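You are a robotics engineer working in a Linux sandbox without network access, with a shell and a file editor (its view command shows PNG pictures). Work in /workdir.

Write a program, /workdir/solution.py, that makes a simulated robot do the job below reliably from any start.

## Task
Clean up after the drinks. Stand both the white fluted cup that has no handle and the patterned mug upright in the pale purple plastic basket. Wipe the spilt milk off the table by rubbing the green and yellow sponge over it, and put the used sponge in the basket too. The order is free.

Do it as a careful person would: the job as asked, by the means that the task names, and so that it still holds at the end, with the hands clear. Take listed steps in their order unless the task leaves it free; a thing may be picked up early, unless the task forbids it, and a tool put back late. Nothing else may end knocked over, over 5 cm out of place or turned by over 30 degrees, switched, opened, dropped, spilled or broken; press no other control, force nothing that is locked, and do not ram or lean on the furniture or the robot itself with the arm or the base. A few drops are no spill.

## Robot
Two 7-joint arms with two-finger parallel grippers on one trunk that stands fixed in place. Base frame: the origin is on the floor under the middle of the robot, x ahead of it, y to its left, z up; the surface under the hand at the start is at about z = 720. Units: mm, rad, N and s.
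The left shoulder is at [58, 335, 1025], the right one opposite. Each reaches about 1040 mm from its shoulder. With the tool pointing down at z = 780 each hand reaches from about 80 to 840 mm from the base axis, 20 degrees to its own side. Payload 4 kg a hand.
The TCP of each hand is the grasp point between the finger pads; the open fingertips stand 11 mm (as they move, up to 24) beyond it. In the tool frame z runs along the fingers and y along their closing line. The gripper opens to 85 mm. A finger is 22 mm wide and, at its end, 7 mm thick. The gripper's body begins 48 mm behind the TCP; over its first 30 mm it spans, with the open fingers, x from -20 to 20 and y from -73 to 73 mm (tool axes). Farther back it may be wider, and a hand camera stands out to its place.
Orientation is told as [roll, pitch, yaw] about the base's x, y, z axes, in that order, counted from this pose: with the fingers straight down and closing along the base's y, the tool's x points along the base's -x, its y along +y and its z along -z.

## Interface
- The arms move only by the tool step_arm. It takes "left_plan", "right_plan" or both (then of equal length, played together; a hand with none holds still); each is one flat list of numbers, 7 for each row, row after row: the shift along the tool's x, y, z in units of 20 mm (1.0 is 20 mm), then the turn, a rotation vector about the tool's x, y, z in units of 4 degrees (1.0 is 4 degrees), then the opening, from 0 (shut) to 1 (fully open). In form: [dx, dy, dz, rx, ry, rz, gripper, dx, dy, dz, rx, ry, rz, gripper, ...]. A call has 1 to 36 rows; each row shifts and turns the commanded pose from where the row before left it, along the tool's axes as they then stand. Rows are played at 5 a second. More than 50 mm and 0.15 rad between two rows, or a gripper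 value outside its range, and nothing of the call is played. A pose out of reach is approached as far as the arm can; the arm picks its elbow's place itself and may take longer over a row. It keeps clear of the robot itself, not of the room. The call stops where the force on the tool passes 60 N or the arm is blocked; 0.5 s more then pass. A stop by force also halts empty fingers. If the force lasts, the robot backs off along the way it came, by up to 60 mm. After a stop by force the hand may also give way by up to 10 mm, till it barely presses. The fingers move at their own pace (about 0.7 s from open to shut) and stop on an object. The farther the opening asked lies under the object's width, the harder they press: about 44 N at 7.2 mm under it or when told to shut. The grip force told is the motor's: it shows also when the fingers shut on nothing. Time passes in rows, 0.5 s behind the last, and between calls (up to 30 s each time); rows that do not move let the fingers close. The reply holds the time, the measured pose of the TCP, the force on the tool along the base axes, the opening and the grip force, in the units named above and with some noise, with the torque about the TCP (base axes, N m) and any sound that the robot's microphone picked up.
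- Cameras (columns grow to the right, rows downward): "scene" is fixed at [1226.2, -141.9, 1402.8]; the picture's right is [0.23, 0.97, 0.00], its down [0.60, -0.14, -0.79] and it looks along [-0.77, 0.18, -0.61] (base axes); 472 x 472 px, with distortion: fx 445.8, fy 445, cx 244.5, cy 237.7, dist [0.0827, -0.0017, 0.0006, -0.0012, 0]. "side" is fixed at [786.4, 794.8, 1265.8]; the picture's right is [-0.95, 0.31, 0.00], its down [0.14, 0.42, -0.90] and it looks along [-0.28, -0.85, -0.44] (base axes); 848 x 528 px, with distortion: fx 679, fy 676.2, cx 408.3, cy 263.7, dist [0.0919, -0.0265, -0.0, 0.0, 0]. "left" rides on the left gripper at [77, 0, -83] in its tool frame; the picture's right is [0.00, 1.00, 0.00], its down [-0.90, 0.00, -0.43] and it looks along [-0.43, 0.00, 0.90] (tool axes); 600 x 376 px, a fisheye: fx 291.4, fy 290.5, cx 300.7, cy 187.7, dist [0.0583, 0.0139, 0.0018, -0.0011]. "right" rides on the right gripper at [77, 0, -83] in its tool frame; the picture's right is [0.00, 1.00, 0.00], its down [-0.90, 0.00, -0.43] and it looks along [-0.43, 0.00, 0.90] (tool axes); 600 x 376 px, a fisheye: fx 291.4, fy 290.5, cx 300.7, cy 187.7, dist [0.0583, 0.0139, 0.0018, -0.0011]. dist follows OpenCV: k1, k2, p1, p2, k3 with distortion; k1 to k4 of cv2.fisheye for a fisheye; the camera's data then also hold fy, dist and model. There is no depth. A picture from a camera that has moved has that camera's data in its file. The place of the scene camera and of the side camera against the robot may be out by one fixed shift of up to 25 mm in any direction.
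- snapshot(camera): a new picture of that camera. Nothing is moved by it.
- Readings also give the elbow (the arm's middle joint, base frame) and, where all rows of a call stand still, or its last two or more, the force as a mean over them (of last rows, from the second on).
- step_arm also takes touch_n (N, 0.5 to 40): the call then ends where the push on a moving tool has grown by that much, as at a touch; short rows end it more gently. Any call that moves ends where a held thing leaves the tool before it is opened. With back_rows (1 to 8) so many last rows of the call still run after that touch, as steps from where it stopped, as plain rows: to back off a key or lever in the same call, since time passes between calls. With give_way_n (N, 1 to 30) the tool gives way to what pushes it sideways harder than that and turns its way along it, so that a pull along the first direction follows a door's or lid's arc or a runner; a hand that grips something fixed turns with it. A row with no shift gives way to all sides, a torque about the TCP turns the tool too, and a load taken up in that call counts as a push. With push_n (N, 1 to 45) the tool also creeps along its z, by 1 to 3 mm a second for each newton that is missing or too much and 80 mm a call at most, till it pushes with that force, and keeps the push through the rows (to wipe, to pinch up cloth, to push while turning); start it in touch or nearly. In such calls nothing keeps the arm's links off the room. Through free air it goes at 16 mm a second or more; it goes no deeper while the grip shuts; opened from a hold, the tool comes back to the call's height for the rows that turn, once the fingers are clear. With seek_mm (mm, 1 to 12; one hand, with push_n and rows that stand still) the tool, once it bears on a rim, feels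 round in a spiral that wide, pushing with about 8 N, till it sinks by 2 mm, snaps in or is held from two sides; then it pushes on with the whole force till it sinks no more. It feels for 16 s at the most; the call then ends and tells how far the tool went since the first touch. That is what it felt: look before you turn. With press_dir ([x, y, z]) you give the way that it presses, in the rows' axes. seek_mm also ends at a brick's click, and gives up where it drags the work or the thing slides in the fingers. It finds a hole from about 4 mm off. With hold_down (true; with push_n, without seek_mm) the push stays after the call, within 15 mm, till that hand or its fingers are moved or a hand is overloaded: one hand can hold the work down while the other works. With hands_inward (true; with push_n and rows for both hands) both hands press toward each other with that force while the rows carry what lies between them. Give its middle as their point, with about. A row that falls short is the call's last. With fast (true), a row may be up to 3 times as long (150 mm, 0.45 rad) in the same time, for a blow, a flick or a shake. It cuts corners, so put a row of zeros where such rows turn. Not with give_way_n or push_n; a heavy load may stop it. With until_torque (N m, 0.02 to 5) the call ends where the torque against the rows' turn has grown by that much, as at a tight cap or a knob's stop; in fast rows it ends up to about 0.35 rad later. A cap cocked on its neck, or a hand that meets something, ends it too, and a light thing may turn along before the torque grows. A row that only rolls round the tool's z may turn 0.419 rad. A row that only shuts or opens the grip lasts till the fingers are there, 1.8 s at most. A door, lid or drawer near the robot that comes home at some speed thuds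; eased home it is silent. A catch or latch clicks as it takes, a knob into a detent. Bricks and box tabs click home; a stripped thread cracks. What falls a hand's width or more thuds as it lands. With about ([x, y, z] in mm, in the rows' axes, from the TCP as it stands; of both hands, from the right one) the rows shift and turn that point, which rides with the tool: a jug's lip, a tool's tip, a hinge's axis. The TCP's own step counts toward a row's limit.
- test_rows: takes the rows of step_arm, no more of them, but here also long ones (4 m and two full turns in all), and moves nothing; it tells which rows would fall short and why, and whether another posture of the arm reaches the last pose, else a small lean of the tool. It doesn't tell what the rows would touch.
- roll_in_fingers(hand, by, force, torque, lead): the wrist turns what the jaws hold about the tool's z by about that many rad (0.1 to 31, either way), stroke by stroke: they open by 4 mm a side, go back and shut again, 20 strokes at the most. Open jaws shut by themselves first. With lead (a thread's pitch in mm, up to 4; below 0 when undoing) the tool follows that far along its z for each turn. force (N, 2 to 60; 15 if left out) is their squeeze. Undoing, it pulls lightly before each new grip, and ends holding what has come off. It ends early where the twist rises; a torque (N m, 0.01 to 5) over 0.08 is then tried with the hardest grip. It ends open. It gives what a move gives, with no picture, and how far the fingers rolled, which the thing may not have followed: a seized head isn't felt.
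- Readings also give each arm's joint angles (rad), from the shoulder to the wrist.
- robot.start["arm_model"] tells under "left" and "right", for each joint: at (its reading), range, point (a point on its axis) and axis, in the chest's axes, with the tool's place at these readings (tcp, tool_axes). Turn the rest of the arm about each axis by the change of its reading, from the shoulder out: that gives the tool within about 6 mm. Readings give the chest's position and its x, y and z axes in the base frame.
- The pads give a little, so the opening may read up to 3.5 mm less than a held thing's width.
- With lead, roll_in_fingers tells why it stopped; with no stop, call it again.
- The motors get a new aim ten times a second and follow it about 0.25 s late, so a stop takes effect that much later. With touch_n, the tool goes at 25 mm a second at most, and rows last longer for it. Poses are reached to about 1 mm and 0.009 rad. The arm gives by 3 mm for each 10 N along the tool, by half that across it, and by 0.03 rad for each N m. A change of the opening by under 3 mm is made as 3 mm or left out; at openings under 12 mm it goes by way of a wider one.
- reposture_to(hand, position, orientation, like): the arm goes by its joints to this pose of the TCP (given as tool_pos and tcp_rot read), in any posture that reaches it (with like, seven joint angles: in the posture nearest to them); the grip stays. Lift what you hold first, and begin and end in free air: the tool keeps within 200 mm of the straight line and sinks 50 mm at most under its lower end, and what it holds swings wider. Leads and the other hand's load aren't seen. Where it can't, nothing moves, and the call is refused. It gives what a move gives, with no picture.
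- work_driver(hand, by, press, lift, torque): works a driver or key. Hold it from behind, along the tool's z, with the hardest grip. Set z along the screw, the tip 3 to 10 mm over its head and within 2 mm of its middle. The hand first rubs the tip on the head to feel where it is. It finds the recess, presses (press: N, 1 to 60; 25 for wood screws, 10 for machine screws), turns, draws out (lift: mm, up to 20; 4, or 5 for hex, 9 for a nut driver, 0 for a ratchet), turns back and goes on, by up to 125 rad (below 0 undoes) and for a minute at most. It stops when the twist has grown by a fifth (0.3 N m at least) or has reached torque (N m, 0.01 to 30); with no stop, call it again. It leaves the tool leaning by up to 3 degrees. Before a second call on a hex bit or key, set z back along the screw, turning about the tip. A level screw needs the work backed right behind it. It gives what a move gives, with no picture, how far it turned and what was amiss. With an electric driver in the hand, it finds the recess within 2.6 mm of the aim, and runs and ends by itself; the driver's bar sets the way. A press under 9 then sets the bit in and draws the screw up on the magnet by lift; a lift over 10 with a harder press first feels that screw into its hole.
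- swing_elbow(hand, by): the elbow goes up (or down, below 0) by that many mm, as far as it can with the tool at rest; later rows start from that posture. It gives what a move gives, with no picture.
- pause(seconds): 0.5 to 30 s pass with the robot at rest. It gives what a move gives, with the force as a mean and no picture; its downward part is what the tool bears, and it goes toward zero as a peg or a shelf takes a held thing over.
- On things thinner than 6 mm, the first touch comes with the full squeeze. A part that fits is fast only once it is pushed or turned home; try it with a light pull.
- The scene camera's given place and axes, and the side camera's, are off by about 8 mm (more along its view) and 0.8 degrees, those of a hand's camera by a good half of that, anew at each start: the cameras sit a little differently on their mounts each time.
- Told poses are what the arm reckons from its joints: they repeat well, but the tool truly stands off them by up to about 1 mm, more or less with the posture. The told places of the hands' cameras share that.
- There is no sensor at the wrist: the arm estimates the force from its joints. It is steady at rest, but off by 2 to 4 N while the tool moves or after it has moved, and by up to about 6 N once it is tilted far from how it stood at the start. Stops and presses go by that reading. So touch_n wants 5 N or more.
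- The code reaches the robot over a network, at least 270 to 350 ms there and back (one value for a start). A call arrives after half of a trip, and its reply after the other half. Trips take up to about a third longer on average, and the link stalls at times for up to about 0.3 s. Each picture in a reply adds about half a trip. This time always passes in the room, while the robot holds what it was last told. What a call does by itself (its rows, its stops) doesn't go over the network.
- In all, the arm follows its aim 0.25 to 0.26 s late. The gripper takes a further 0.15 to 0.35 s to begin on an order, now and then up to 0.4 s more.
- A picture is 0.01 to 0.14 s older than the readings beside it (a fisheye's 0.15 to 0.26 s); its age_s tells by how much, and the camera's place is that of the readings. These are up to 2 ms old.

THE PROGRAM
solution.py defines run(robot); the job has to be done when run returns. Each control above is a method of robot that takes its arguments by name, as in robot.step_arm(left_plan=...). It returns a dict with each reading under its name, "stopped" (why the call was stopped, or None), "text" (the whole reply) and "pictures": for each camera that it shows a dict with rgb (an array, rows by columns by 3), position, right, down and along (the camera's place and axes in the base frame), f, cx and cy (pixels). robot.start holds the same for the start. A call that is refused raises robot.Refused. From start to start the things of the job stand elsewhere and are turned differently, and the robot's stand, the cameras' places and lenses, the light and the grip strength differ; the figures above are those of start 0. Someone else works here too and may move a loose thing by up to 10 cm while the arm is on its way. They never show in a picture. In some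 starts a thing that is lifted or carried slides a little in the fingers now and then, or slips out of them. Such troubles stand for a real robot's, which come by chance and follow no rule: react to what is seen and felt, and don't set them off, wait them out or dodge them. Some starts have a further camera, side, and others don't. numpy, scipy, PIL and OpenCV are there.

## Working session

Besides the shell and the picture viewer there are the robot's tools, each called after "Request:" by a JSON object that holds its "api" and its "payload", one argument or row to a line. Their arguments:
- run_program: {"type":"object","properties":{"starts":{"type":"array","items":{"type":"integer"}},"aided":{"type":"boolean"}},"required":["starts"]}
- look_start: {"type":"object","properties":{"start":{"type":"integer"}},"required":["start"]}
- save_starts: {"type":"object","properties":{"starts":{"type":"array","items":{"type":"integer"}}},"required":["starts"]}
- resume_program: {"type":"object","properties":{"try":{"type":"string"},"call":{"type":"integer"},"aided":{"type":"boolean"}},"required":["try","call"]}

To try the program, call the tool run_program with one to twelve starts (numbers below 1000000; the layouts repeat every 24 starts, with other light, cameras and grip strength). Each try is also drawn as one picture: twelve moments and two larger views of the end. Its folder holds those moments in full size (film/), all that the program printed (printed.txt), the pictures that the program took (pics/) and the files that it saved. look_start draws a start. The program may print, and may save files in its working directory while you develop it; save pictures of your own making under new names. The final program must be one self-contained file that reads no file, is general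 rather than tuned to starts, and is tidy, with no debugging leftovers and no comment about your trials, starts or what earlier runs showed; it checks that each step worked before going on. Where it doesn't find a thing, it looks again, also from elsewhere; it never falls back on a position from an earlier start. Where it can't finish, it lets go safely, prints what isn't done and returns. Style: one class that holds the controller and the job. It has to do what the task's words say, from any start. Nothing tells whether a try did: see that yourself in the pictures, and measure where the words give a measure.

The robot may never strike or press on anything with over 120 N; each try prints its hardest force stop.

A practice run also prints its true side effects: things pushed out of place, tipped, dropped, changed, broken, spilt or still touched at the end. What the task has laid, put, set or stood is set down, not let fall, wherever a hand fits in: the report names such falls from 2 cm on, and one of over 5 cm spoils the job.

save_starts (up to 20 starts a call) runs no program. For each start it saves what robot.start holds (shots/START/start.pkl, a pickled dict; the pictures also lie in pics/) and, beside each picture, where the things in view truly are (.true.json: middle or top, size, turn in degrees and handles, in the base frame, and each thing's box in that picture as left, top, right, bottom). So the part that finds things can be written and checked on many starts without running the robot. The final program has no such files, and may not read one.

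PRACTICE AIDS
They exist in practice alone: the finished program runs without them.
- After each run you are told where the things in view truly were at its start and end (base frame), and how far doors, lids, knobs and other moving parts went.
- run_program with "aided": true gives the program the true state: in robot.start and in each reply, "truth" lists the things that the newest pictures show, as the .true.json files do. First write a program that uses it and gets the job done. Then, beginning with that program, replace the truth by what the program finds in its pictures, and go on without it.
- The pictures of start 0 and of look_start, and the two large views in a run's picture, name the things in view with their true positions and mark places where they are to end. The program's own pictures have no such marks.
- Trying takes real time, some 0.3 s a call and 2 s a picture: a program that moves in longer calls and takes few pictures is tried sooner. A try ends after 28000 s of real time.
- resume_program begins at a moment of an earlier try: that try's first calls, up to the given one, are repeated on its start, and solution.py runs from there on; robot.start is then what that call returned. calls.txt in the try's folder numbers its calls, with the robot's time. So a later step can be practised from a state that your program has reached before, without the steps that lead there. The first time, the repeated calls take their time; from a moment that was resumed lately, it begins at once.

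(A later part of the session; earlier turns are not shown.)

```bash
cd /workdir/dev; ls -la; cat build.sh; wc -l part_*.py; cat t19.py
```

```text
total 14328
drwxr-xr-x 2 agent agent    4096 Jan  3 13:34 .
drwxr-xr-x 7 agent agent    4096 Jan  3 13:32 ..
-rw-r--r-- 1 agent agent     293 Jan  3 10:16 E0.pkl
-rw-r--r-- 1 agent agent  287709 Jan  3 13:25 a.png
-rw-r--r-- 1 agent agent 1168242 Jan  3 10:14 b.png
-rwxr-xr-x 1 agent agent     345 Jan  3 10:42 build.sh
-rw-r--r-- 1 agent agent     984 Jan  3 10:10 common.py
-rw-r--r-- 1 agent agent    1955 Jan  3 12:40 debug_tail.py
-rw-r--r-- 1 agent agent     262 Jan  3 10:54 edit.py
-rw-r--r-- 1 agent agent     895 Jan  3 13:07 faults.py
-rw-r--r-- 1 agent agent     436 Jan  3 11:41 film.py
-rw-r--r-- 1 agent agent 4321563 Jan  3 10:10 hand0.png
-rw-r--r-- 1 agent agent    2762 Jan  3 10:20 lab.py
-rwxr-xr-x 1 agent agent     301 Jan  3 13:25 lg.sh
-rw-r--r-- 1 agent agent     616 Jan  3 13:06 milkcheck.py
-rw-r--r-- 1 agent agent    3091 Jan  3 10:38 mounts.pkl
-rw-r--r-- 1 agent agent    6821 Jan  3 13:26 part_head.py
-rw-r--r-- 1 agent agent     691 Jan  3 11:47 part_init.py
-rw-r--r-- 1 agent agent   16182 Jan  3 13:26 part_job.py
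-rw-r--r-- 1 agent agent    8699 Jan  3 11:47 part_motion.py
-rw-r--r-- 1 agent agent   13417 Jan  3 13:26 part_plan.py
-rw-r--r-- 1 agent agent   22836 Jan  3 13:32 part_vision.py
-rw-r--r-- 1 agent agent     867 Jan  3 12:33 probe_grasp.py
-rw-r--r-- 1 agent agent    1142 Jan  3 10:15 reach.py
-rw-r--r-- 1 agent agent    1801 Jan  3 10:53 replay.py
-rw-r--r-- 1 agent agent    1509 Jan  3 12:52 replay2.py
-rw-r--r-- 1 agent agent 4350015 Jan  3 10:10 scene0.png
-rw-r--r-- 1 agent agent 4272667 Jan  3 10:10 scene1.png
-rw-r--r-- 1 agent agent     404 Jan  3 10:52 show.py
-rw-r--r-- 1 agent agent    1083 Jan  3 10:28 survey_probe.py
-rw-r--r-- 1 agent agent    1240 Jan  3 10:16 t1.py
-rw-r--r-- 1 agent agent    1239 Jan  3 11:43 t10.py
-rw-r--r-- 1 agent agent     978 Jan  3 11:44 t11.py
-rw-r--r-- 1 agent agent    1669 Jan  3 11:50 t12.py
-rw-r--r-- 1 agent agent     580 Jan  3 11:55 t13.py
-rw-r--r-- 1 agent agent     436 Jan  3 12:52 t14.py
-rw-r--r-- 1 agent agent     499 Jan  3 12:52 t15.py
-rw-r--r-- 1 agent agent     413 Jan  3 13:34 t16.py
-rw-r--r-- 1 agent agent     422 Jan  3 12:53 t16b.py
-rw-r--r-- 1 agent agent     265 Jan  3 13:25 t17.py
-rw-r--r-- 1 agent agent     723 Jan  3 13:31 t18.py
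-rw-r--r-- 1 agent agent    1528 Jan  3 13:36 t19.py
-rw-r--r-- 1 agent agent    1739 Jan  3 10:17 t2.py
-rw-r--r-- 1 agent agent     426 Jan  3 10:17 t3.py
-rw-r--r-- 1 agent agent    1061 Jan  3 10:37 t4.py
-rw-r--r-- 1 agent agent    1925 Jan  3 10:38 t5.py
-rw-r--r-- 1 agent agent    2827 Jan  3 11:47 t6.py
-rw-r--r-- 1 agent agent     769 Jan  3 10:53 t7.py
-rw-r--r-- 1 agent agent     812 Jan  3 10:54 t8.py
-rw-r--r-- 1 agent agent    1117 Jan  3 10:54 t9.py
-rw-r--r-- 1 agent agent    2404 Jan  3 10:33 test_vis.py
-rw-r--r-- 1 agent agent    3592 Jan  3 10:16 vis.py
#!/bin/bash
# usage: build.sh [final]
cd /workdir/dev
cat part_head.py part_init.py part_motion.py part_vision.py part_plan.py part_job.py > /tmp/all.py
if [ "$1" = final ]; then grep -v '^ *DEBUG(' /tmp/all.py > ../solution.py
else cat /tmp/all.py debug_tail.py > ../solution.py; fi
python -m py_compile ../solution.py && rm -rf ../__pycache__
  158 part_head.py
   18 part_init.py
  322 part_job.py
  153 part_motion.py
  202 part_plan.py
  384 part_vision.py
 1237 total
from replay2 import *
r=L('019_start6'); t=59.5; i=max(k for k in range(len(r.looks)-1) if r.looks[k]['time']<t+0.1); vs=[r.view(k) for k in range(i-5,i+1)]; j=r.state(i)
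print(j.places)
for kind in FALLEN['cup']:
    p,f,s=max((j.refine(kind,vs,np.array([701,103,720,a])) for a in np.arange(0,6.2,.5)),key=lambda x:x[1]); print(kind,p,f,s,j.agreement(j.edge_contrast(kind,vs,p,3.5)))
grid = plane(around([701,103],45), 15.0, 28.0); total, seen = np.zeros((2, *grid.shape[:2]))
for view in vs:
    light, free = j.sample(view, grid, "light", "free"); total += free*(light > np.percentile(view["light"], 20) + 0.6); seen+=free
print(total,seen)
kind=FALLEN['cup'][1]; middle=(j.surface(kind)[:,0].min()+j.surface(kind)[:,0].max())/2
def sc(c,w): return j.agreement(j.edge_contrast(kind,vs,np.r_[c[:2]-middle*unit(c[3]),c[2:]],w))
for cen in ((695,105),(710,105),(695,90),(560,52),(545,60)): print(cen,[round(float(sc(np.array([*cen,720,a]),7.)),2) for a in np.radians([0,135,270,45])])
for p in j.fallen_candidates(kind,vs,WORKSPACE): print(p)
grid = plane(WORKSPACE, 15.0, 28.0); total, seen = np.zeros((2, *grid.shape[:2]))
for view in vs:
    light, free = j.sample(view, grid, "light", "free"); total += free*(light > np.percentile(view["light"], 20) + 0.6); seen+=free
spots=grid[total > 0.75 * np.maximum(seen, 1)] - [0, 0, 28.0]
o=sorted(((round(float(sc(np.r_[s,a],7.)),2),*s[:2].tolist()) for s in spots for a in np.radians([0,135,270,45])),reverse=True); print(len(spots),o[:8])
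print(j.clutter.shape, j.places.keys())
```

```bash
cd /workdir/dev; cat part_head.py part_init.py part_motion.py
```

```text
"""Clean up after the drinks: cup and mug into the basket, wipe up the milk, sponge into the basket.

Lengths are in mm and angles in rad, in the robot's base frame; heights count from the table top.
A hand pose is (x, y, z, heading, lean): the fingers lean from straight down toward the heading,
they close level and across it, and the hand's camera is on the upper side.
"""
import collections
import functools
import itertools

import cv2
import numpy as np
from scipy.optimize import least_squares, minimize
from scipy.spatial import cKDTree
from scipy.spatial.transform import Rotation

TABLE = 720.0
WORKSPACE = (200.0, 1060.0, -480.0, 480.0)
SEEN_FROM_ALL_SIDES = (292.0, *WORKSPACE[1:])

# The robot.
SIDE = {"left": 1, "right": -1}
SHOULDER = np.array([58.0, 335.0, 1025.0])
UPPER_ARM, FOREARM, WRIST_TO_TCP = 421.0, 314.5, 309.5
FINGERS_DOWN = np.diag([-1.0, 1.0, -1.0])
FULL_OPENING = 85.0
FELL_SHORT = "the arm fell short of its aim"
CAMERA = (77.0, -83.0)  # along the tool's x and z
MOUNT_SPREAD = np.array([3.0, 3.0, 3.0, 0.005, 0.005, 0.005])

# The things, and the kinds of shape that they take when they have fallen over.
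LYING = {f"{name} lying at {tilt} degrees": (name, np.radians(tilt)) for name in ("cup", "mug") for tilt in (0, 14, 28, 42)}
FALLEN = {"basket": [], **{name: [kind for kind in LYING if name in kind] for name in ("cup", "mug")},
          "sponge": ["upturned sponge", "sponge on edge", "sponge on end"]}
LIP_RADIUS, LIP_WIDTH = 36.7, 4.2
LIP_HEIGHT = {"cup": 74.5, "mug": 86.0}
PROFILE = {"cup": ([0, 6, 15, 28, 42, 52, 62, 75], [21, 26, 32, 36, 36, 34, 33.5, 36.7]),  # heights, radii
           "mug": ([0, 5, 12, 25, 40, 55, 70, 86], [24, 31, 36, 39, 38, 35.5, 33.5, 36.7])}
HANDLE = np.array([[46.0, 71.0], [54.0, 70.0], [62.0, 65.0], [67.0, 56.0], [68.0, 45.0], [63.0, 32.0]])
SPONGE = {"sponge": (48, 33, 32), "upturned sponge": (48, 33, 32),  # half length, half width, height
          "sponge on edge": (48, 16, 66), "sponge on end": (33, 16, 96)}
BASKET_RIM = np.array([165.0, 128.0, 88.0])
BASKET_FLOOR = np.array([146.0, 107.0, 3.0])
BASKET_CORNER, BASKET_HANDLE_RISE = 40.0, 15.0

# How they are handled.
GRASP_HEIGHT = {"cup": 49.0, "mug": 59.0, "sponge": 32.0, "upturned sponge": 32.0, "sponge on edge": 40.0, "sponge on end": 65.0}
GRASP_HEIGHT |= {kind: 3 + max((GRASP_HEIGHT[name] - height) * np.sin(tilt) + radius * np.cos(tilt)
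                               for height, radius in zip(*PROFILE[name])) for kind, (name, tilt) in LYING.items()}
GRASP_OPENING = {kind: 0.82 * SPONGE[kind][1] if kind in SPONGE else 56.0 for kind in GRASP_HEIGHT}
LIFT = 130.0
HEADINGS = np.radians(np.arange(-210, 211, 10))
LEANS = np.radians([0, 8, 16, 24, 30, 36, 42, 48, 54])
STAND_UP_LEANS = np.radians([-45, -35, -25, -15, -5, 5])
WIPE_LEAN, WIPE_FORCE, WIPE_PASSES, WIPE_MARGINS = np.radians(25), 7.0, 6, (29, 18, 8)
HOOK_OPENING = 45.0
TRIES = 6


def wrap(angle):
    return (angle + np.pi) % (2 * np.pi) - np.pi


def unit(angle):
    return np.stack([np.cos(angle), np.sin(angle)], -1)


def at_height(xy, height):
    xy = np.asarray(xy, float)
    return np.concatenate([xy, np.broadcast_to(TABLE + height, xy.shape[:-1])[..., None]], -1)


def to_base(points, place):
    """Points given in a thing's own frame, for the thing at place (x, y, z of its foot, yaw)."""
    place = np.asarray(place, float)[..., None, :]
    c, s = np.cos(place[..., 3]), np.sin(place[..., 3])
    x, y, z = points.T[:3]
    return place[..., :3] + np.stack([c * x - s * y, s * x + c * y, z + 0 * c], -1)


def to_own(xy, place):
    offset = np.asarray(xy, float)[..., :2] - place[:2]
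    return np.stack([offset @ unit(place[3]), offset @ unit(place[3] + np.pi / 2)], -1)


def rounded_rectangle(half_x, half_y, corner, height, spacing):
    """Points along a level outline and their outward normals."""
    inner = np.array([half_x, half_y]) - corner
    hubs = inner * np.array([[1, 1], [-1, 1], [-1, -1], [1, -1], [1, 1]])
    points, normals = [], []
    for k in range(4):
        arc = unit((k + np.linspace(0, 1, max(2, int(1.57 * corner / spacing)), endpoint=False)) * np.pi / 2)
        out = unit((k + 1) * np.pi / 2)
        side = np.linspace(hubs[k], hubs[k + 1], int(np.linalg.norm(hubs[k + 1] - hubs[k]) / spacing), endpoint=False)
        points += [hubs[k] + corner * arc, side + corner * out]
        normals += [arc, np.tile(out, (len(side), 1))]
    points, normals = np.concatenate(points), np.concatenate(normals)
    return np.c_[points, np.full(len(points), height)], np.c_[normals, np.zeros(len(points))]


def plane(region, cell, height):
    """A grid of points on a level plane; rows run along x and columns along y."""
    x0, x1, y0, y1 = region
    return at_height(np.stack(np.meshgrid(np.arange(x0, x1, cell), np.arange(y0, y1, cell), indexing="ij"), -1), height)


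def around(xy, half):
    return xy[0] - half, xy[0] + half, xy[1] - half, xy[1] + half


def disc(radius):
    return cv2.getStructuringElement(cv2.MORPH_ELLIPSE, (2 * radius + 1, 2 * radius + 1))


def blur(image, sigma):
    return cv2.GaussianBlur(image, (0, 0), sigma)


def lattice(*axes):
    """Every combination of the rows of these arrays, joined along the last axis."""
    axes = [np.asarray(axis, float).reshape(len(axis), -1) for axis in axes]
    indices = np.meshgrid(*(np.arange(len(axis)) for axis in axes), indexing="ij")
    return np.concatenate([axis[index] for axis, index in zip(axes, indices)], -1)


def tool_axes(poses):
    heading, lean = poses[..., 3], poses[..., 4]
    ahead, c, s = unit(heading), np.cos(lean)[..., None], np.sin(lean)[..., None]
    x, z = np.concatenate([ahead * c, s], -1), np.concatenate([ahead * s, -c], -1)
    return np.stack([x, np.cross(z, x), z], -1)


def shifted(poses, ahead=0.0, left=0.0, up=0.0):
    poses = np.array(poses, float)
    poses[..., :2] += np.asarray(ahead)[..., None] * unit(poses[..., 3])
    poses[..., :2] += np.asarray(left)[..., None] * unit(poses[..., 3] + np.pi / 2)
    poses[..., 2] += up
    return poses


def lookout(poses):
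    """The poses, moved so that the camera has the spot of the table below them just above its picture's middle."""
    lean, height = poses[..., 4], poses[..., 2] - TABLE
    c, s = np.cos(lean), np.sin(lean)
    ahead, above = CAMERA[0] * c + CAMERA[1] * s, CAMERA[0] * s - CAMERA[1] * c
    return shifted(poses, ahead=-ahead - (height + above) * np.tan(lean - np.radians(15)))


def righted(kind, lean, turn):
    """The lean at which a lying vessel is upright that was taken at this lean, turned by 0 or pi against the hand."""
    return lean + np.copysign(np.pi / 2 - LYING[kind][1], np.cos(turn))


def crowding(clearance):
    """The cost of passing so near to something."""
    return np.where(clearance < 2, np.inf, (np.maximum(24 - clearance, 0) / 10) ** 2)


class CleanUp:
    """Finds the things with the hand cameras, plans each move clear of the rest, and checks every step."""

    def __init__(self, robot):
        self.robot = robot
        self.reading = robot.start
        self.opening = {hand: FULL_OPENING for hand in SIDE}
        self.mount = {hand: np.zeros(6) for hand in SIDE}
        self.aim, self.pose = {}, {}
        self.active = None
        self.held, self.hold = None, None
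        self.places, self.kind = {}, {name: name for name in FALLEN}
        self.milk, self.wiped = None, False
        self.clutter = np.zeros((0, 3))
        self.on_table = []
        for hand in SIDE:
            self.take_measured_pose(hand)

    # ------------------------------------------------------------------ moving

    def gap(self, hand):
        return self.reading[hand + "_finger_gap"]

    def measured(self, hand):
        axes = Rotation.from_euler("xyz", self.reading[hand + "_tcp_rot"]).as_matrix() @ FINGERS_DOWN
        return np.array(self.reading[hand + "_tool_pos"], float), axes

    def take_measured_pose(self, hand):
        position, axes = self.aim[hand] = self.measured(hand)
        arm = position - SHOULDER * [1, SIDE[hand], 1]
        wound = np.arctan2(arm[1], arm[0]) - SIDE[hand] * self.reading[hand + "_joint angles"][6]
        heading = wound + wrap(np.arctan2(axes[0, 1], -axes[1, 1]) - wound)
        self.pose[hand] = np.r_[position, heading, np.arctan2(axes[:2, 2] @ unit(heading), -axes[2, 2])]

    def rows(self, hand, poses, step):
        """The rows of step_arm that lead through the poses, and the pose at the end of each."""
        rows, passed, start = [], [], self.pose[hand]
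        position, axes = self.aim[hand]
        for goal in poses:
            count = max(np.linalg.norm((goal - start)[:3]) / step, np.linalg.norm((goal - start)[3:]) / 0.13, 1)
            for pose in np.linspace(start, goal, int(np.ceil(count)) + 1)[1:]:
                turn = Rotation.from_matrix(axes.T @ tool_axes(pose)).as_rotvec()
                parts = int(np.linalg.norm(turn) / 0.145) + 1
                for _ in range(parts):
                    shift = (pose[:3] - position) @ axes / parts
                    rows.append([*shift / 20, *turn / parts / np.radians(4), self.opening[hand] / FULL_OPENING])
                    passed.append(pose)
                    axes = axes @ Rotation.from_rotvec(turn / parts).as_matrix()
                position = pose[:3]
            start = goal
        return rows, passed

    def play(self, paths, step=42.0, **options):
        """Moves the hands through their poses together; tells why they stopped early, or None."""
        plans = {hand: self.rows(hand, poses, step) for hand, poses in paths.items()}
        length = max(len(rows) for rows, _ in plans.values())
        for hand, (rows, passed) in plans.items():
            passed += passed[-1:] * (length - len(rows))
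            rows += [[0.0] * 6 + rows[-1][6:]] * (length - len(rows))
        for first in range(0, length, 36):
            chunk = {hand + "_plan": np.ravel(rows[first:first + 36]).tolist() for hand, (rows, _) in plans.items()}
            self.reading = self.robot.step_arm(**chunk, **options)
            stopped = self.reading["stopped"]
            for hand, (_, passed) in plans.items():
                pose = self.pose[hand] = passed[first:first + 36][-1]
                self.aim[hand] = pose[:3], tool_axes(pose)
                position, axes = self.measured(hand)
                error = np.linalg.norm(position - pose[:3]) + 150 * np.linalg.norm(axes - tool_axes(pose))
                if stopped or "push_n" in options or error > 8:
                    self.take_measured_pose(hand)
                if error > 25 and not stopped and "push_n" not in options:
                    stopped = FELL_SHORT
                if error > 8 and "push_n" not in options and "touch_n" not in options:
                    DEBUG("off", hand, error, position - pose[:3], self.reading[hand + "_joint angles"], self.slack(hand, pose), stopped)
            if stopped:
                return stopped
        return None

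    def move(self, hand, *poses, **options):
        stopped = self.play({hand: poses}, **options)
        if stopped == FELL_SHORT:
            stopped = self.play({hand: poses[-1:]}, step=15.0)
        if stopped:
            raise RuntimeError(stopped)

    def feel(self, hand, pose, force=8.0):
        """Goes slowly to the pose or to the first touch; tells how far short of the pose the hand is."""
        way = pose - self.pose[hand]
        creep = np.linspace(pose - way * min(20 / (np.linalg.norm(way[:3]) + 1), 1), pose, 8)
        stopped = self.play({hand: creep}, step=10.0, touch_n=force)
        if self.held and not self.grips():
            raise RuntimeError(f"the {self.held} left the fingers")
        return np.linalg.norm(self.pose[hand][:3] - pose[:3]) if stopped else 0.0

    def set_opening(self, hand, opening):
        self.opening[hand] = opening
        self.play({hand: [self.pose[hand]] * 3})

    def rise(self, hand):
        """Goes straight up until the hand, and what it holds, is above everything on the table."""
        height = TABLE + LIFT + (-self.hold[2] if self.held and hand == self.active else GRASP_HEIGHT["sponge"])
        if self.pose[hand][2] < height - 5:
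            self.move(hand, shifted(self.pose[hand], up=height - self.pose[hand][2]), step=25.0)

    @staticmethod
    def slack(hand, poses):
        """How far the arm, with its elbow up, is from its limits and from a straight wrist (about in rad)."""
        _, closing, fingers = np.moveaxis(tool_axes(poses), -1, 0)
        arm = poses[..., :3] - WRIST_TO_TCP * fingers - SHOULDER * [1, SIDE[hand], 1]
        span = np.linalg.norm(arm, axis=-1)
        azimuth = np.arctan2(arm[..., 1], arm[..., 0])
        at_wrist = np.arccos(np.clip((span ** 2 + FOREARM ** 2 - UPPER_ARM ** 2) / (2 * span * FOREARM), -1, 1))
        dip = at_wrist - np.arcsin(arm[..., 2] / span)
        _, across, forearm = np.moveaxis(tool_axes(np.stack([azimuth] * 4 + [np.pi / 2 - dip], -1)), -1, 0)
        hinge = np.cross(fingers, forearm)
        bend = np.arccos((fingers * forearm).sum(-1))
        twist = np.arctan2((fingers * across).sum(-1), (hinge * across).sum(-1))
        roll = np.arctan2((np.cross(closing, hinge) * fingers).sum(-1), (closing * hinge).sum(-1))
        roll = poses[..., 3] - azimuth + wrap(roll - poses[..., 3] + azimuth)
        return np.min([(724 - span) / 100, (span - 290) / 100, bend - 0.25, 1.95 - bend,
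                       2.0 - np.abs(twist), 2.6 - np.abs(roll)], axis=0)

    def route(self, hand, start, goal, loaded):
        """The shortest way through one more pose that keeps the posture sound, and whether it does."""
        middle = (start + goal) / 2
        shoulder = SHOULDER[:2] * [1, SIDE[hand]]
        outward = (middle[:2] - shoulder) / np.linalg.norm(middle[:2] - shoulder)
        spots = [middle[:2], start[:2], goal[:2], *(shoulder + np.outer([450, 550, 650, 750], outward))]
        leans = [middle[4]] if loaded else [middle[4], start[4], goal[4], 0.0]
        vias = lattice(spots, [middle[2]], np.linspace(start[3], goal[3], 5), leans).reshape(-1, 5)
        paths = np.concatenate([np.linspace(start, vias, 12), np.linspace(vias, goal, 12)])
        slack = self.slack(hand, paths)
        lack = np.maximum(min(slack[0, 0], slack[-1, 0], 0.05) - slack.min(0), 0)
        length = np.linalg.norm(np.diff(paths, axis=0) * [1, 1, 1, 300, 300], axis=-1).sum(0)
        best = (length + 10000 * lack).argmin()
        return [vias[best], goal], lack[best] < 0.08

    def untangle(self, hand):
        """Brings an empty arm that is folded the wrong way back to its elbow-up posture."""
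        joints = self.reading[hand + "_joint angles"]
        DEBUG("joints", hand, joints)
        if max(abs(joints[0]), abs(joints[2]), abs(joints[4])) < 2.0 and joints[1] > -0.35 and joints[5] > 0:
            return
        pose = np.array([450.0, 280.0 * SIDE[hand], 1080.0, 0.0, 0.0])
        orientation = Rotation.from_matrix(tool_axes(pose) @ FINGERS_DOWN).as_euler("xyz")
        self.reading = self.robot.reposture_to(hand=hand, position=pose[:3].tolist(), orientation=orientation.tolist(),
                                               like=[0.1, 0.3, 0.0, 1.5, 0.0, 1.3, -0.1])
        self.take_measured_pose(hand)

    def go(self, goals):
        """Takes empty hands to their goals together."""
        stopped = self.play({hand: self.route(hand, self.pose[hand], goal, False)[0] for hand, goal in goals.items()})
        if stopped and stopped != FELL_SHORT:
            raise RuntimeError(stopped)

    def park(self, hands):
        rest = {hand: np.array([330.0, 540.0 * SIDE[hand], 1080.0, 0.0, 0.0]) for hand in hands}
        rest = {hand: pose for hand, pose in rest.items() if np.linalg.norm(self.pose[hand][:3] - pose[:3]) > 30}
        for hand in rest:
            self.rise(hand)
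        if rest:
            self.go(rest)

    def travel(self, hand, goal):
        """Takes a hand to a pose above the things, with the other arm out of its way."""
        self.park(set(SIDE) - {hand})
        self.active = hand
        self.rise(hand)
        if not np.allclose(self.pose[hand], goal):
            self.move(hand, *self.route(hand, self.pose[hand], goal, bool(self.held))[0])
```

```bash
cd /workdir/dev; cat part_vision.py
```

```text
    # ------------------------------------------------------------------ cameras

    def make_view(self, hand, picture):
        """A picture with the channels that are searched and a mask of what the own fingers leave free."""
        view = dict(picture, hand=hand)
        u, _, v = np.linalg.svd(np.array([picture["right"], picture["down"], picture["along"]], float).T)
        view["axes"] = u @ v
        rgb = picture["rgb"].astype(np.float32)
        red, green, blue = np.moveaxis(rgb, 2, 0)
        view["grey"] = rgb.mean(2)
        view["light"] = np.log(view["grey"] + 10)
        view["green"] = blur(3 * (green - np.maximum(red, blue)) / (view["grey"] + 20), 0.7)
        view["vivid"] = blur(3 * (green - blue) / (view["grey"] + 20), 0.7)
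        view["warm"] = blur(np.log((red + 10) / (blue + 10)), 0.7)
        view["free"] = np.ones(red.shape, np.float32)
        shut = 1 - self.gap(hand) / FULL_OPENING
        finger = (np.array([[85, 37], [140, 37], [215, 100], [280, 200], [60, 200]])
                  - shut * np.array([[110, 25], [100, 25], [90, 25], [70, 0], [100, 0]]))
        for sign in (1, -1):
            cv2.fillPoly(view["free"], [np.int32(finger * [sign, 1] + [view["cx"], view["cy"]])], 0)
        view["free"][-22:] = 0
        return view

    def look(self, hand):
        view = self.make_view(hand, self.robot.snapshot(camera=hand)["pictures"][hand])
        if self.held and hand == self.active:
            return self.without(view, [to_base(self.surface(self.kind[self.held]), self.held_place(self.pose[hand]))], 8)
        return view

    def camera_frame(self, view, mount=None):
        mount = self.mount[view["hand"]] if mount is None else mount
        axes = view["axes"]
        return view["position"] + axes @ mount[:3], axes @ Rotation.from_rotvec(mount[3:]).as_matrix()

    def project(self, view, points):
        origin, axes = self.camera_frame(view)
        x, y, z = np.moveaxis(((points - origin) @ axes).astype(np.float32), -1, 0)
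        radius = np.hypot(x, y) + 1e-6
        angle = np.minimum(np.arctan2(radius, z), 1.5)
        k = [float(value) for value in view["dist"]]
        if view.get("model") == "fisheye":
            t = angle * angle
            scale = angle * (1 + t * (k[0] + t * (k[1] + t * (k[2] + t * k[3])))) / radius
        else:
            slope = np.tan(np.minimum(angle, 0.9))
            scale = slope * (1 + slope ** 2 * (k[0] + slope ** 2 * k[1])) / radius
        return np.stack([view["cx"] + view["f"] * scale * x, view["cy"] + view["fy"] * scale * y], -1)

    @staticmethod
    def at_pixels(view, pixels, *channels):
        """The values of the picture's channels at an array of pixels; 'free' is zero outside the picture."""
        table = pixels.reshape(-1, *pixels.shape[-2:]).astype(np.float32)
        return [cv2.remap(view[name], table, None, cv2.INTER_LINEAR,
                          borderMode=cv2.BORDER_CONSTANT if name == "free" else cv2.BORDER_REPLICATE
                          ).reshape(pixels.shape[:-1]) for name in channels]

    def sample(self, view, points, *channels):
        return self.at_pixels(view, self.project(view, points), *channels)

    def without(self, view, clouds, margin=4):
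        """The view with the outlines of these point clouds masked out."""
        free = view["free"].copy()
        for cloud in clouds:
            hull = cv2.convexHull(np.int32(np.round(self.project(view, cloud))))
            cv2.fillPoly(free, [hull], 0)
            cv2.polylines(free, [hull], True, 0, 2 * margin)
        return dict(view, free=free)

    def calibrate(self, views):
        """Finds how the hand cameras sit on their mounts, by making the views agree on the table's grain."""
        cell, half, reach = 2.0, 12, 8
        grid = plane(WORKSPACE, cell, 0.0)
        grain, usable = [], []
        for view in views:
            light, free = self.sample(view, grid, "light", "free")
            grain.append(blur(light, 1.0) - blur(light, 4.0))
            square = np.ones((2 * (half + reach) + 1,) * 2, np.uint8)
            usable.append(cv2.erode(np.uint8(free > 0.99), square, borderValue=0))
        pairs = []
        for a, b in itertools.combinations(range(len(views)), 2):
            matches = []
            for i, j in np.argwhere((usable[a] & usable[b])[::16, ::16]) * 16:
                wide = half + reach
                fit = cv2.matchTemplate(grain[b][i - wide:i + wide + 1, j - wide:j + wide + 1],
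                                        grain[a][i - half:i + half + 1, j - half:j + half + 1], cv2.TM_CCOEFF_NORMED)
                u, v = np.unravel_index(fit.argmax(), fit.shape)
                if fit[u, v] < 0.6 or min(u, v) == 0 or max(u, v) == 2 * reach:
                    continue
                before, after = fit[[u - 1, u], [v, v - 1]], fit[[u + 1, u], [v, v + 1]]
                sharpness = 2 * fit[u, v] - before - after
                if sharpness.min() > 0.03:
                    shift = np.array([u, v]) - reach + (after - before) / (2 * sharpness)
                    matches.append([grid[i, j], grid[i, j] + cell * np.r_[shift, 0]])
            if matches:
                frames = [self.camera_frame(views[k]) for k in (a, b)]
                pairs.append([(views[k], (points - origin) @ axes)
                              for k, points, (origin, axes) in zip((a, b), np.swapaxes(matches, 0, 1), frames)])
        if not pairs:
            return

        def mounts(x):
            return dict(zip(SIDE, x.reshape(2, 6) * MOUNT_SPREAD))

        def on_table(view, rays, x):
            origin, axes = self.camera_frame(view, mounts(x)[view["hand"]])
            rays = rays @ axes.T
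            return origin[:2] + rays[:, :2] * (TABLE - origin[2]) / rays[:, 2:]

        def mismatch(x):
            return np.concatenate([on_table(*a, x) - on_table(*b, x) for a, b in pairs])

        x = np.zeros(12)
        for tolerance in (4.0, 2.0, 1.0, 1.0):
            weight = 1 / (1 + (mismatch(x) ** 2).sum(1, keepdims=True) / tolerance ** 2)
            x = least_squares(lambda y: np.r_[(mismatch(y) * weight).ravel(), y], x, max_nfev=4).x
        self.mount.update(mounts(x))

    # ------------------------------------------------------------------ shapes

    @staticmethod
    @functools.cache
    def outline(name):
        """The top edge by which an upright thing is recognised, with its normals."""
        if name in LIP_HEIGHT:
            return rounded_rectangle(LIP_RADIUS, LIP_RADIUS, LIP_RADIUS, LIP_HEIGHT[name], 2.0)
        if name == "sponge":
            return rounded_rectangle(*SPONGE[name][:2], 6.0, SPONGE[name][2] - 2.5, 2.0)
        points, normals = rounded_rectangle(*BASKET_RIM[:2], BASKET_CORNER, BASKET_RIM[2], 4.0)
        level = np.abs(points[:, 1]) > 60
        return points[level], normals[level]

    @staticmethod
    @functools.cache
    def surface(kind):
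        """Points on a thing's surface, in its own frame; a lying vessel's lip points along x."""
        if kind in SPONGE:
            length, width, top = SPONGE[kind]
            rings = [(1, height) for height in np.linspace(2, top, top // 12 + 1)] + [(0.7, top), (0.3, top)]
            return np.concatenate([rounded_rectangle(size * length, size * width, 4.0, height, 5.0)[0] for size, height in rings])
        if kind == "basket":
            rings = [rounded_rectangle(*size[:2], BASKET_CORNER, size[2], 6.0)[0]
                     for size in np.linspace(BASKET_FLOOR, BASKET_RIM - [8, 8, 0], 13)]
            rim = rounded_rectangle(*BASKET_RIM[:2], BASKET_CORNER, BASKET_RIM[2], 6.0)[0]
            rim[:, 2] += BASKET_HANDLE_RISE * np.clip(1.5 - np.abs(rim[:, 1]) / 50, 0, 1)
            return np.concatenate(rings + [rim, rim * [0.965, 1, 1]])
        name, tilt = LYING.get(kind, (kind, None))
        body = np.concatenate([rounded_rectangle(r, r, r, height, 6.0)[0] for height, r in zip(*PROFILE[name])])
        if kind in LYING:
            body = Rotation.from_euler("y", np.pi / 2 - tilt).apply(body - [0, 0, GRASP_HEIGHT[name]])
            return body - [0, 0, body[:, 2].min()]
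        handle = [np.c_[HANDLE[:, 0] + dx, np.full(len(HANDLE), dy), HANDLE[:, 1] + dz]
                  for dx, dy, dz in ((0, 5, 0), (0, -5, 0), (5, 0, 0), (0, 0, 5))]
        return np.concatenate([body, *handle]) if name == "mug" else body

    def cloud(self, name):
        return to_base(self.surface(self.kind[name]), self.places[name])

    # ------------------------------------------------------------------ finding things

    def candidates(self, name, views, region, count=3):
        """The places in a region where the views' edges best follow the thing's outline."""
        (points, normals), channel = self.outline(name), "green" if name == "sponge" else "light"
        cell = 4.0 if name == "basket" else 2.0
        half = int(np.linalg.norm(points[:, :2], axis=1).max() / cell) + 2
        grid = plane(np.add(region, half * cell * np.array([-1, 1, -1, 1])), cell, points[0, 2])
        edges = np.zeros((3, *grid.shape[:2]), np.float32)
        for view in views:
            image, free = self.sample(view, grid, channel, "free")
            free = cv2.erode(np.float32(free > 0.99), disc(1))
            slope = np.array(np.gradient(blur(image, 0.8)))
            edges[:2] += free * slope / (np.hypot(*slope) + 0.06)
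            edges[2] += free
        found = []
        for yaw in [0.0] if name in LIP_HEIGHT else np.radians(np.arange(0, 180, 4)):
            cells = np.int32(np.round(to_base(points, [0, 0, 0, yaw])[:, :2] / cell)) + half
            kernel = np.zeros((3, 2 * half + 1, 2 * half + 1), np.float32)
            weights = np.c_[-to_base(normals, [0, 0, 0, yaw])[:, :2], np.ones(len(cells))] / len(cells)
            np.add.at(kernel, (slice(None), cells[:, 0], cells[:, 1]), weights.T)
            along_x, along_y, seen = (cv2.matchTemplate(e, k, cv2.TM_CCORR) for e, k in zip(edges, kernel))
            score = (along_x + along_y) / (seen + 0.15 * len(views))
            for _ in range(count):
                i, j = np.unravel_index(score.argmax(), score.shape)
                found.append((score[i, j], *grid[i + half, j + half, :2], TABLE, yaw))
                cv2.circle(score, (int(j), int(i)), int(30 / cell), -1, -1)
        best = []
        for _, *place in sorted(found, reverse=True):
            if len(best) < count and all(np.hypot(*(place[:2] - other[:2])) > 25 for other in best):
                best.append(np.array(place))
        return best

    def fallen_candidates(self, kind, views, region):
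        """The places in a region, among those that look the right colour, where a fallen thing's silhouette fits best."""
        grid = plane(region, 15.0, 28.0)
        total, seen = np.zeros((2, *grid.shape[:2]))
        for view in views:
            light, vivid, free = self.sample(view, grid, "light", "vivid", "free")
            total += free * (vivid > 0.6 if kind in SPONGE else light > np.percentile(view["light"], 20) + 0.6)
            seen += free
        spots = grid[total > 0.75 * np.maximum(seen, 1)] - [0, 0, 28.0]
        others = [place[:2] for name, place in self.places.items() if name not in kind and name != "basket"]
        spots = [spot for spot in spots if all(np.hypot(*(spot[:2] - other)) > 45 for other in others)]

        middle = (self.surface(kind)[:, 0].min() + self.surface(kind)[:, 0].max()) / 2

        def placed(centre):
            return np.r_[centre[:2] - middle * unit(centre[3]), centre[2:]]

        def score(centre, width=3.5):
            return self.agreement(self.edge_contrast(kind, views, placed(centre), width))
        best = []
        centres = [np.r_[spot, yaw] for spot in spots for yaw in np.radians([0, 135, 270, 45])]
        for centre in sorted(centres, key=lambda centre: -score(centre, 7.0)):
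            if len(best) < 5 and all(np.hypot(*(centre - other)[:2]) > 30 for other in best):
                best.append(centre)
        shifts = lattice([-9, 0, 9], [-9, 0, 9], [0]).reshape(-1, 3)
        turned = [max(lattice(centre[:3] + shifts, yaws).reshape(-1, 4), key=score)
                  for centre in best for yaws in np.radians(np.arange(0, 360, 18)).reshape(4, -1)]
        return [placed(centre + [0, 0, 0, flip]) for centre in sorted(turned, key=score)[-4:] for flip in (0, np.pi)]

    def edge_pixels(self, kind, view, place, width):
        """Pixels just inside and just outside a thing's top edge (a lip has two) or, if it has fallen, its silhouette."""
        if kind in FALLEN:
            points, normals = self.outline(kind)
            points, normals = to_base(points, place), to_base(normals, [0, 0, 0, place[3]])
            pixel = np.linalg.norm(points.mean(0) - view["position"]) / view["f"]
            step = width * max(pixel, 1.5 if kind == "basket" else 0.8)
            offsets = [-step, step] + ([step - LIP_WIDTH, -step - LIP_WIDTH] if kind in LIP_HEIGHT else [])
            return self.project(view, points + np.multiply.outer(offsets, normals))
        projected = self.project(view, to_base(self.surface(kind), place))
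        hull = cv2.convexHull(np.float32(projected))[:, 0]
        along = np.cumsum(np.linalg.norm(hull - np.roll(hull, 1, 0), axis=1))
        marks = np.linspace(0, along[-1], 60, endpoint=False)
        pixels = np.stack([np.interp(marks, along, axis, period=along[-1] + 1e-6) for axis in hull.T], -1)
        normals = (np.roll(pixels, -1, 0) - np.roll(pixels, 1, 0))[:, ::-1] * [1, -1]
        if kind not in SPONGE:
            pixels = projected[cKDTree(projected).query(pixels)[1]]
        step = width * max(along[-1] / 200, 1)
        return pixels + np.multiply.outer([-step, step], normals / (np.linalg.norm(normals, axis=1, keepdims=True) + 1e-6))

    def edge_contrast(self, kind, views, place, width=1.5):
        """The drop across the thing's edge at each of its points in each view; NaN where a view doesn't show it."""
        channel, scale = ("grey", 150) if kind not in SPONGE else ("green" if kind == "sponge" else "vivid", 1.5)
        drops = []
        for view in views:
            image, free = self.at_pixels(view, self.edge_pixels(kind, view, place, width), channel, "free")
            drops.append(np.where(free.min(0) > 0.99, (image[::2] - image[1::2]).max(0) / scale, np.nan))
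        return np.array(drops)

    @staticmethod
    def agreement(drops):
        """About the share of the edge in view that is there."""
        return np.nansum(np.clip(drops / 0.15, -1, 1)) / (np.isfinite(drops).sum() + 2)

    def refine(self, kind, views, place, free_height=False):
        """Moves the thing's edge onto the pictures'; gives the place, the share of the edge found and the share seen."""
        scale = np.diag([2.0, 2.0, 3.0, 0.015 if kind == "basket" else 0.04 if kind in FALLEN else 0.12])
        scale = scale[[True, True, free_height, kind not in LIP_HEIGHT]]
        simplex = np.r_[np.zeros((1, len(scale))), np.eye(len(scale))]
        for width in (2.5, 1.2):
            def loss(x):
                drops = self.edge_contrast(kind, views, place + x @ scale, width)
                return -np.nansum(drops) / (np.isfinite(drops).sum() + 10)
            options = {"initial_simplex": simplex, "xatol": 0.05, "fatol": 1.0, "maxfev": 120}
            place = place + minimize(loss, simplex[0], method="Nelder-Mead", options=options).x @ scale
        drops = self.edge_contrast(kind, views, place)
        return place, self.agreement(drops), np.isfinite(drops).mean(1).sum()

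    def handle_direction(self, views, place):
        """Where the mug's handle stands out as a bright ridge, and how clearly."""
        yaws = np.radians(np.arange(0, 360, 3))
        places = np.c_[np.tile(place[:3], (len(yaws), 1)), yaws]
        ridge = np.concatenate([np.insert(HANDLE[:5], 1, side, axis=1) for side in (0, -11, 11)])
        total, seen = np.zeros(len(yaws)), np.zeros(len(yaws))
        for view in views:
            light, free = (a.reshape(len(yaws), 3, -1) for a in self.sample(view, to_base(ridge, places), "light", "free"))
            free = free.min(1) > 0.99
            total += (np.clip(light[:, 0] - light[:, 1:].max(1), -0.3, 1) * free).sum(1)
            seen += free.sum(1)
        score = total / (seen + len(views))
        score = score + (np.roll(score, 1) + np.roll(score, -1)) / 2
        return wrap(yaws[score.argmax()]), score.max() / 2

    def fit(self, kind, views, place, least=0.72):
        """How well the views show a thing of this kind near the place (0 if they don't), and its refined place."""
        place, found, seen = self.refine(kind, views, place, free_height=kind in FALLEN)
        foot = TABLE + (0.0 if kind == "basket" else self.foot_height(kind, place))
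        if found < least or seen < (0.4 if kind in FALLEN else 0.7):
            return 0.0, None
        if abs(place[2] - foot) > (5.5 if kind in LIP_HEIGHT else 18):
            return 0.0, None
        return found, self.refine(kind, views, np.r_[place[:2], foot, place[3]])[0]

    def detect(self, kinds, views, region):
        """The kind and the place of the thing that fits best in the region, or None."""
        search = functools.cache(lambda kind: (self.candidates if kind in FALLEN else self.fallen_candidates)(kind, views, region))
        fits = [(*self.fit(kind, views, place), kind) for kind in kinds for place in search(kinds[1] if kind in LYING else kind)]
        found, place, kind = max(fits, key=lambda fit: fit[0], default=(0, None, None))
        DEBUG("detect", kind, found, [fit[0] for fit in fits] + [0])
        return (kind, place) if found else None

    def bare_end(self, views, place):
        """The basket's place, turned so that its x axis points away from the warm white paper on its floor."""
        floor = to_base(lattice(np.r_[-100:-35:4, 40:105:4], np.arange(-48, 49, 4), [5]).reshape(-1, 3), place)
        ahead = to_own(floor, place)[:, 0] > 0
        total, seen = np.zeros(len(floor)), np.zeros(len(floor))
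        for view in views:
            warm, free = self.sample(view, floor, "warm", "free")
            sight = view["position"] - floor
            at_rim = to_own(floor + sight * (BASKET_RIM[2] + BASKET_HANDLE_RISE) / sight[:, 2:], place)
            free = (free > 0.99) & (np.abs(at_rim) < BASKET_RIM[:2] - 16).all(-1)
            if min(free[ahead].sum(), free[~ahead].sum()) > 30:
                total += free * (warm - (warm[free & ahead].mean() + warm[free & ~ahead].mean()) / 2)
                seen += free
        if not seen.any():
            return None
        return place if total[ahead].sum() < 0 else np.r_[place[:3], wrap(place[3] + np.pi)]

    def white_patches(self, views, region):
        """The sharp-edged white patches that all views put on the same spot of the table, the clearest first;
        each with the width of its broadest part."""
        grid = plane(region, 2.0, 0.5)
        clouds = [self.cloud(name) for name in self.places]
        layers = []
        for view in views:
            light, free = self.sample(self.without(view, clouds, 2), grid, "light", "free")
            layers.append(np.where(free > 0.99, light - np.percentile(view["light"], 35), np.nan))
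        layers = np.sort(layers, axis=0)
        seen = np.isfinite(layers).sum(0)
        low, high = (np.nan_to_num(np.take_along_axis(layers, np.int64(seen * share)[None], 0)[0]) for share in (0.25, 0.6))
        count, labels = cv2.connectedComponents(np.uint8(low > 0.8))
        patches = []
        for label in range(1, count):
            patch = np.uint8(labels == label)
            inside = patch - cv2.erode(patch, disc(2)) > 0
            outside = (cv2.dilate(patch, disc(3)) - cv2.dilate(patch, disc(1)) > 0) & (seen > 0)
            if 8 < patch.sum() < 8000 and outside.any():
                edge = np.median(low[inside]) - np.median(high[outside])
                width = 4 * cv2.distanceTransform(patch, cv2.DIST_L2, 3).max()
                DEBUG("patch", grid[patch > 0].mean(0), patch.sum(), edge, width)
                if edge > 0.4:
                    patches.append((edge * width, grid[patch > 0], width))
        return [patch[1:] for patch in sorted(patches, key=lambda patch: -patch[0])]

    def find_milk(self, views):
        """Notes the spill, or what is still white of it; tells whether any white is seen."""
        if self.milk is None:
            self.milk = next((points for points, width in self.white_patches(views, WORKSPACE) if width > 45), None)
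            return self.milk is not None
        known = cKDTree(self.milk)
        white = [points for points, _ in self.white_patches(views, around(self.milk.mean(0), 130.0))
                 if known.query(points)[0].min() < 6]
        self.milk = np.concatenate([self.milk] + [points[known.query(points)[0] > 3] for points in white])
        return bool(white)

    def changed_area(self, before, after, points):
        """The area round these points of the table that differs between two views from the same pose."""
        grid = plane(around(points.mean(0), 100.0), 2.0, 0.5)
        (first, free), (second, free_too) = (self.sample(view, grid, "light", "free") for view in (before, after))
        usable = cv2.erode(np.uint8(free * free_too > 0.99), disc(2)) > 0
        near = cKDTree(points).query(grid)[0] < 15
        change = blur(second - first, 1.5)
        return 4.0 * (np.abs(change - np.median(change[usable]))[usable & near] > 0.07).sum() if usable.any() else 0.0

    def find_clutter(self, views):
        """Points where nearly all views see something that is neither the table nor a thing of the job."""
        clouds = [self.cloud(name) for name in self.places] + ([] if self.milk is None else [self.milk])
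        marked = []
        for view in views:
            odd = np.zeros(view["free"].shape, bool)
            for channel, limit in ((blur(view["light"], 0.7) - 2, 0.33), (view["warm"] + 2, 0.2)):
                odd |= np.abs(channel - cv2.medianBlur(np.uint8(np.clip(channel * 64, 0, 255)), 51) / 64) > limit
            marked.append(dict(self.without(view, clouds), odd=np.float32(cv2.dilate(np.uint8(odd), disc(1)))))
        points = []
        for height in np.arange(5.0, 120.0, 10.0):
            grid = plane(SEEN_FROM_ALL_SIDES, 4.0, height)
            odd, free = np.swapaxes([self.sample(view, grid, "odd", "free") for view in marked], 0, 1) > 0.5
            points.append(grid[(free.sum(0) >= 3) & ((odd & free).sum(0) > 0.8 * free.sum(0))])
        points = np.concatenate(points)
        if len(points) and clouds:
            points = points[cKDTree(np.concatenate(clouds)[:, :2]).query(points[:, :2])[0] > 20]
        if len(points):
            points = points[cKDTree(points).query_ball_point(points, 12.0, return_length=True) >= 5]
        return points
```

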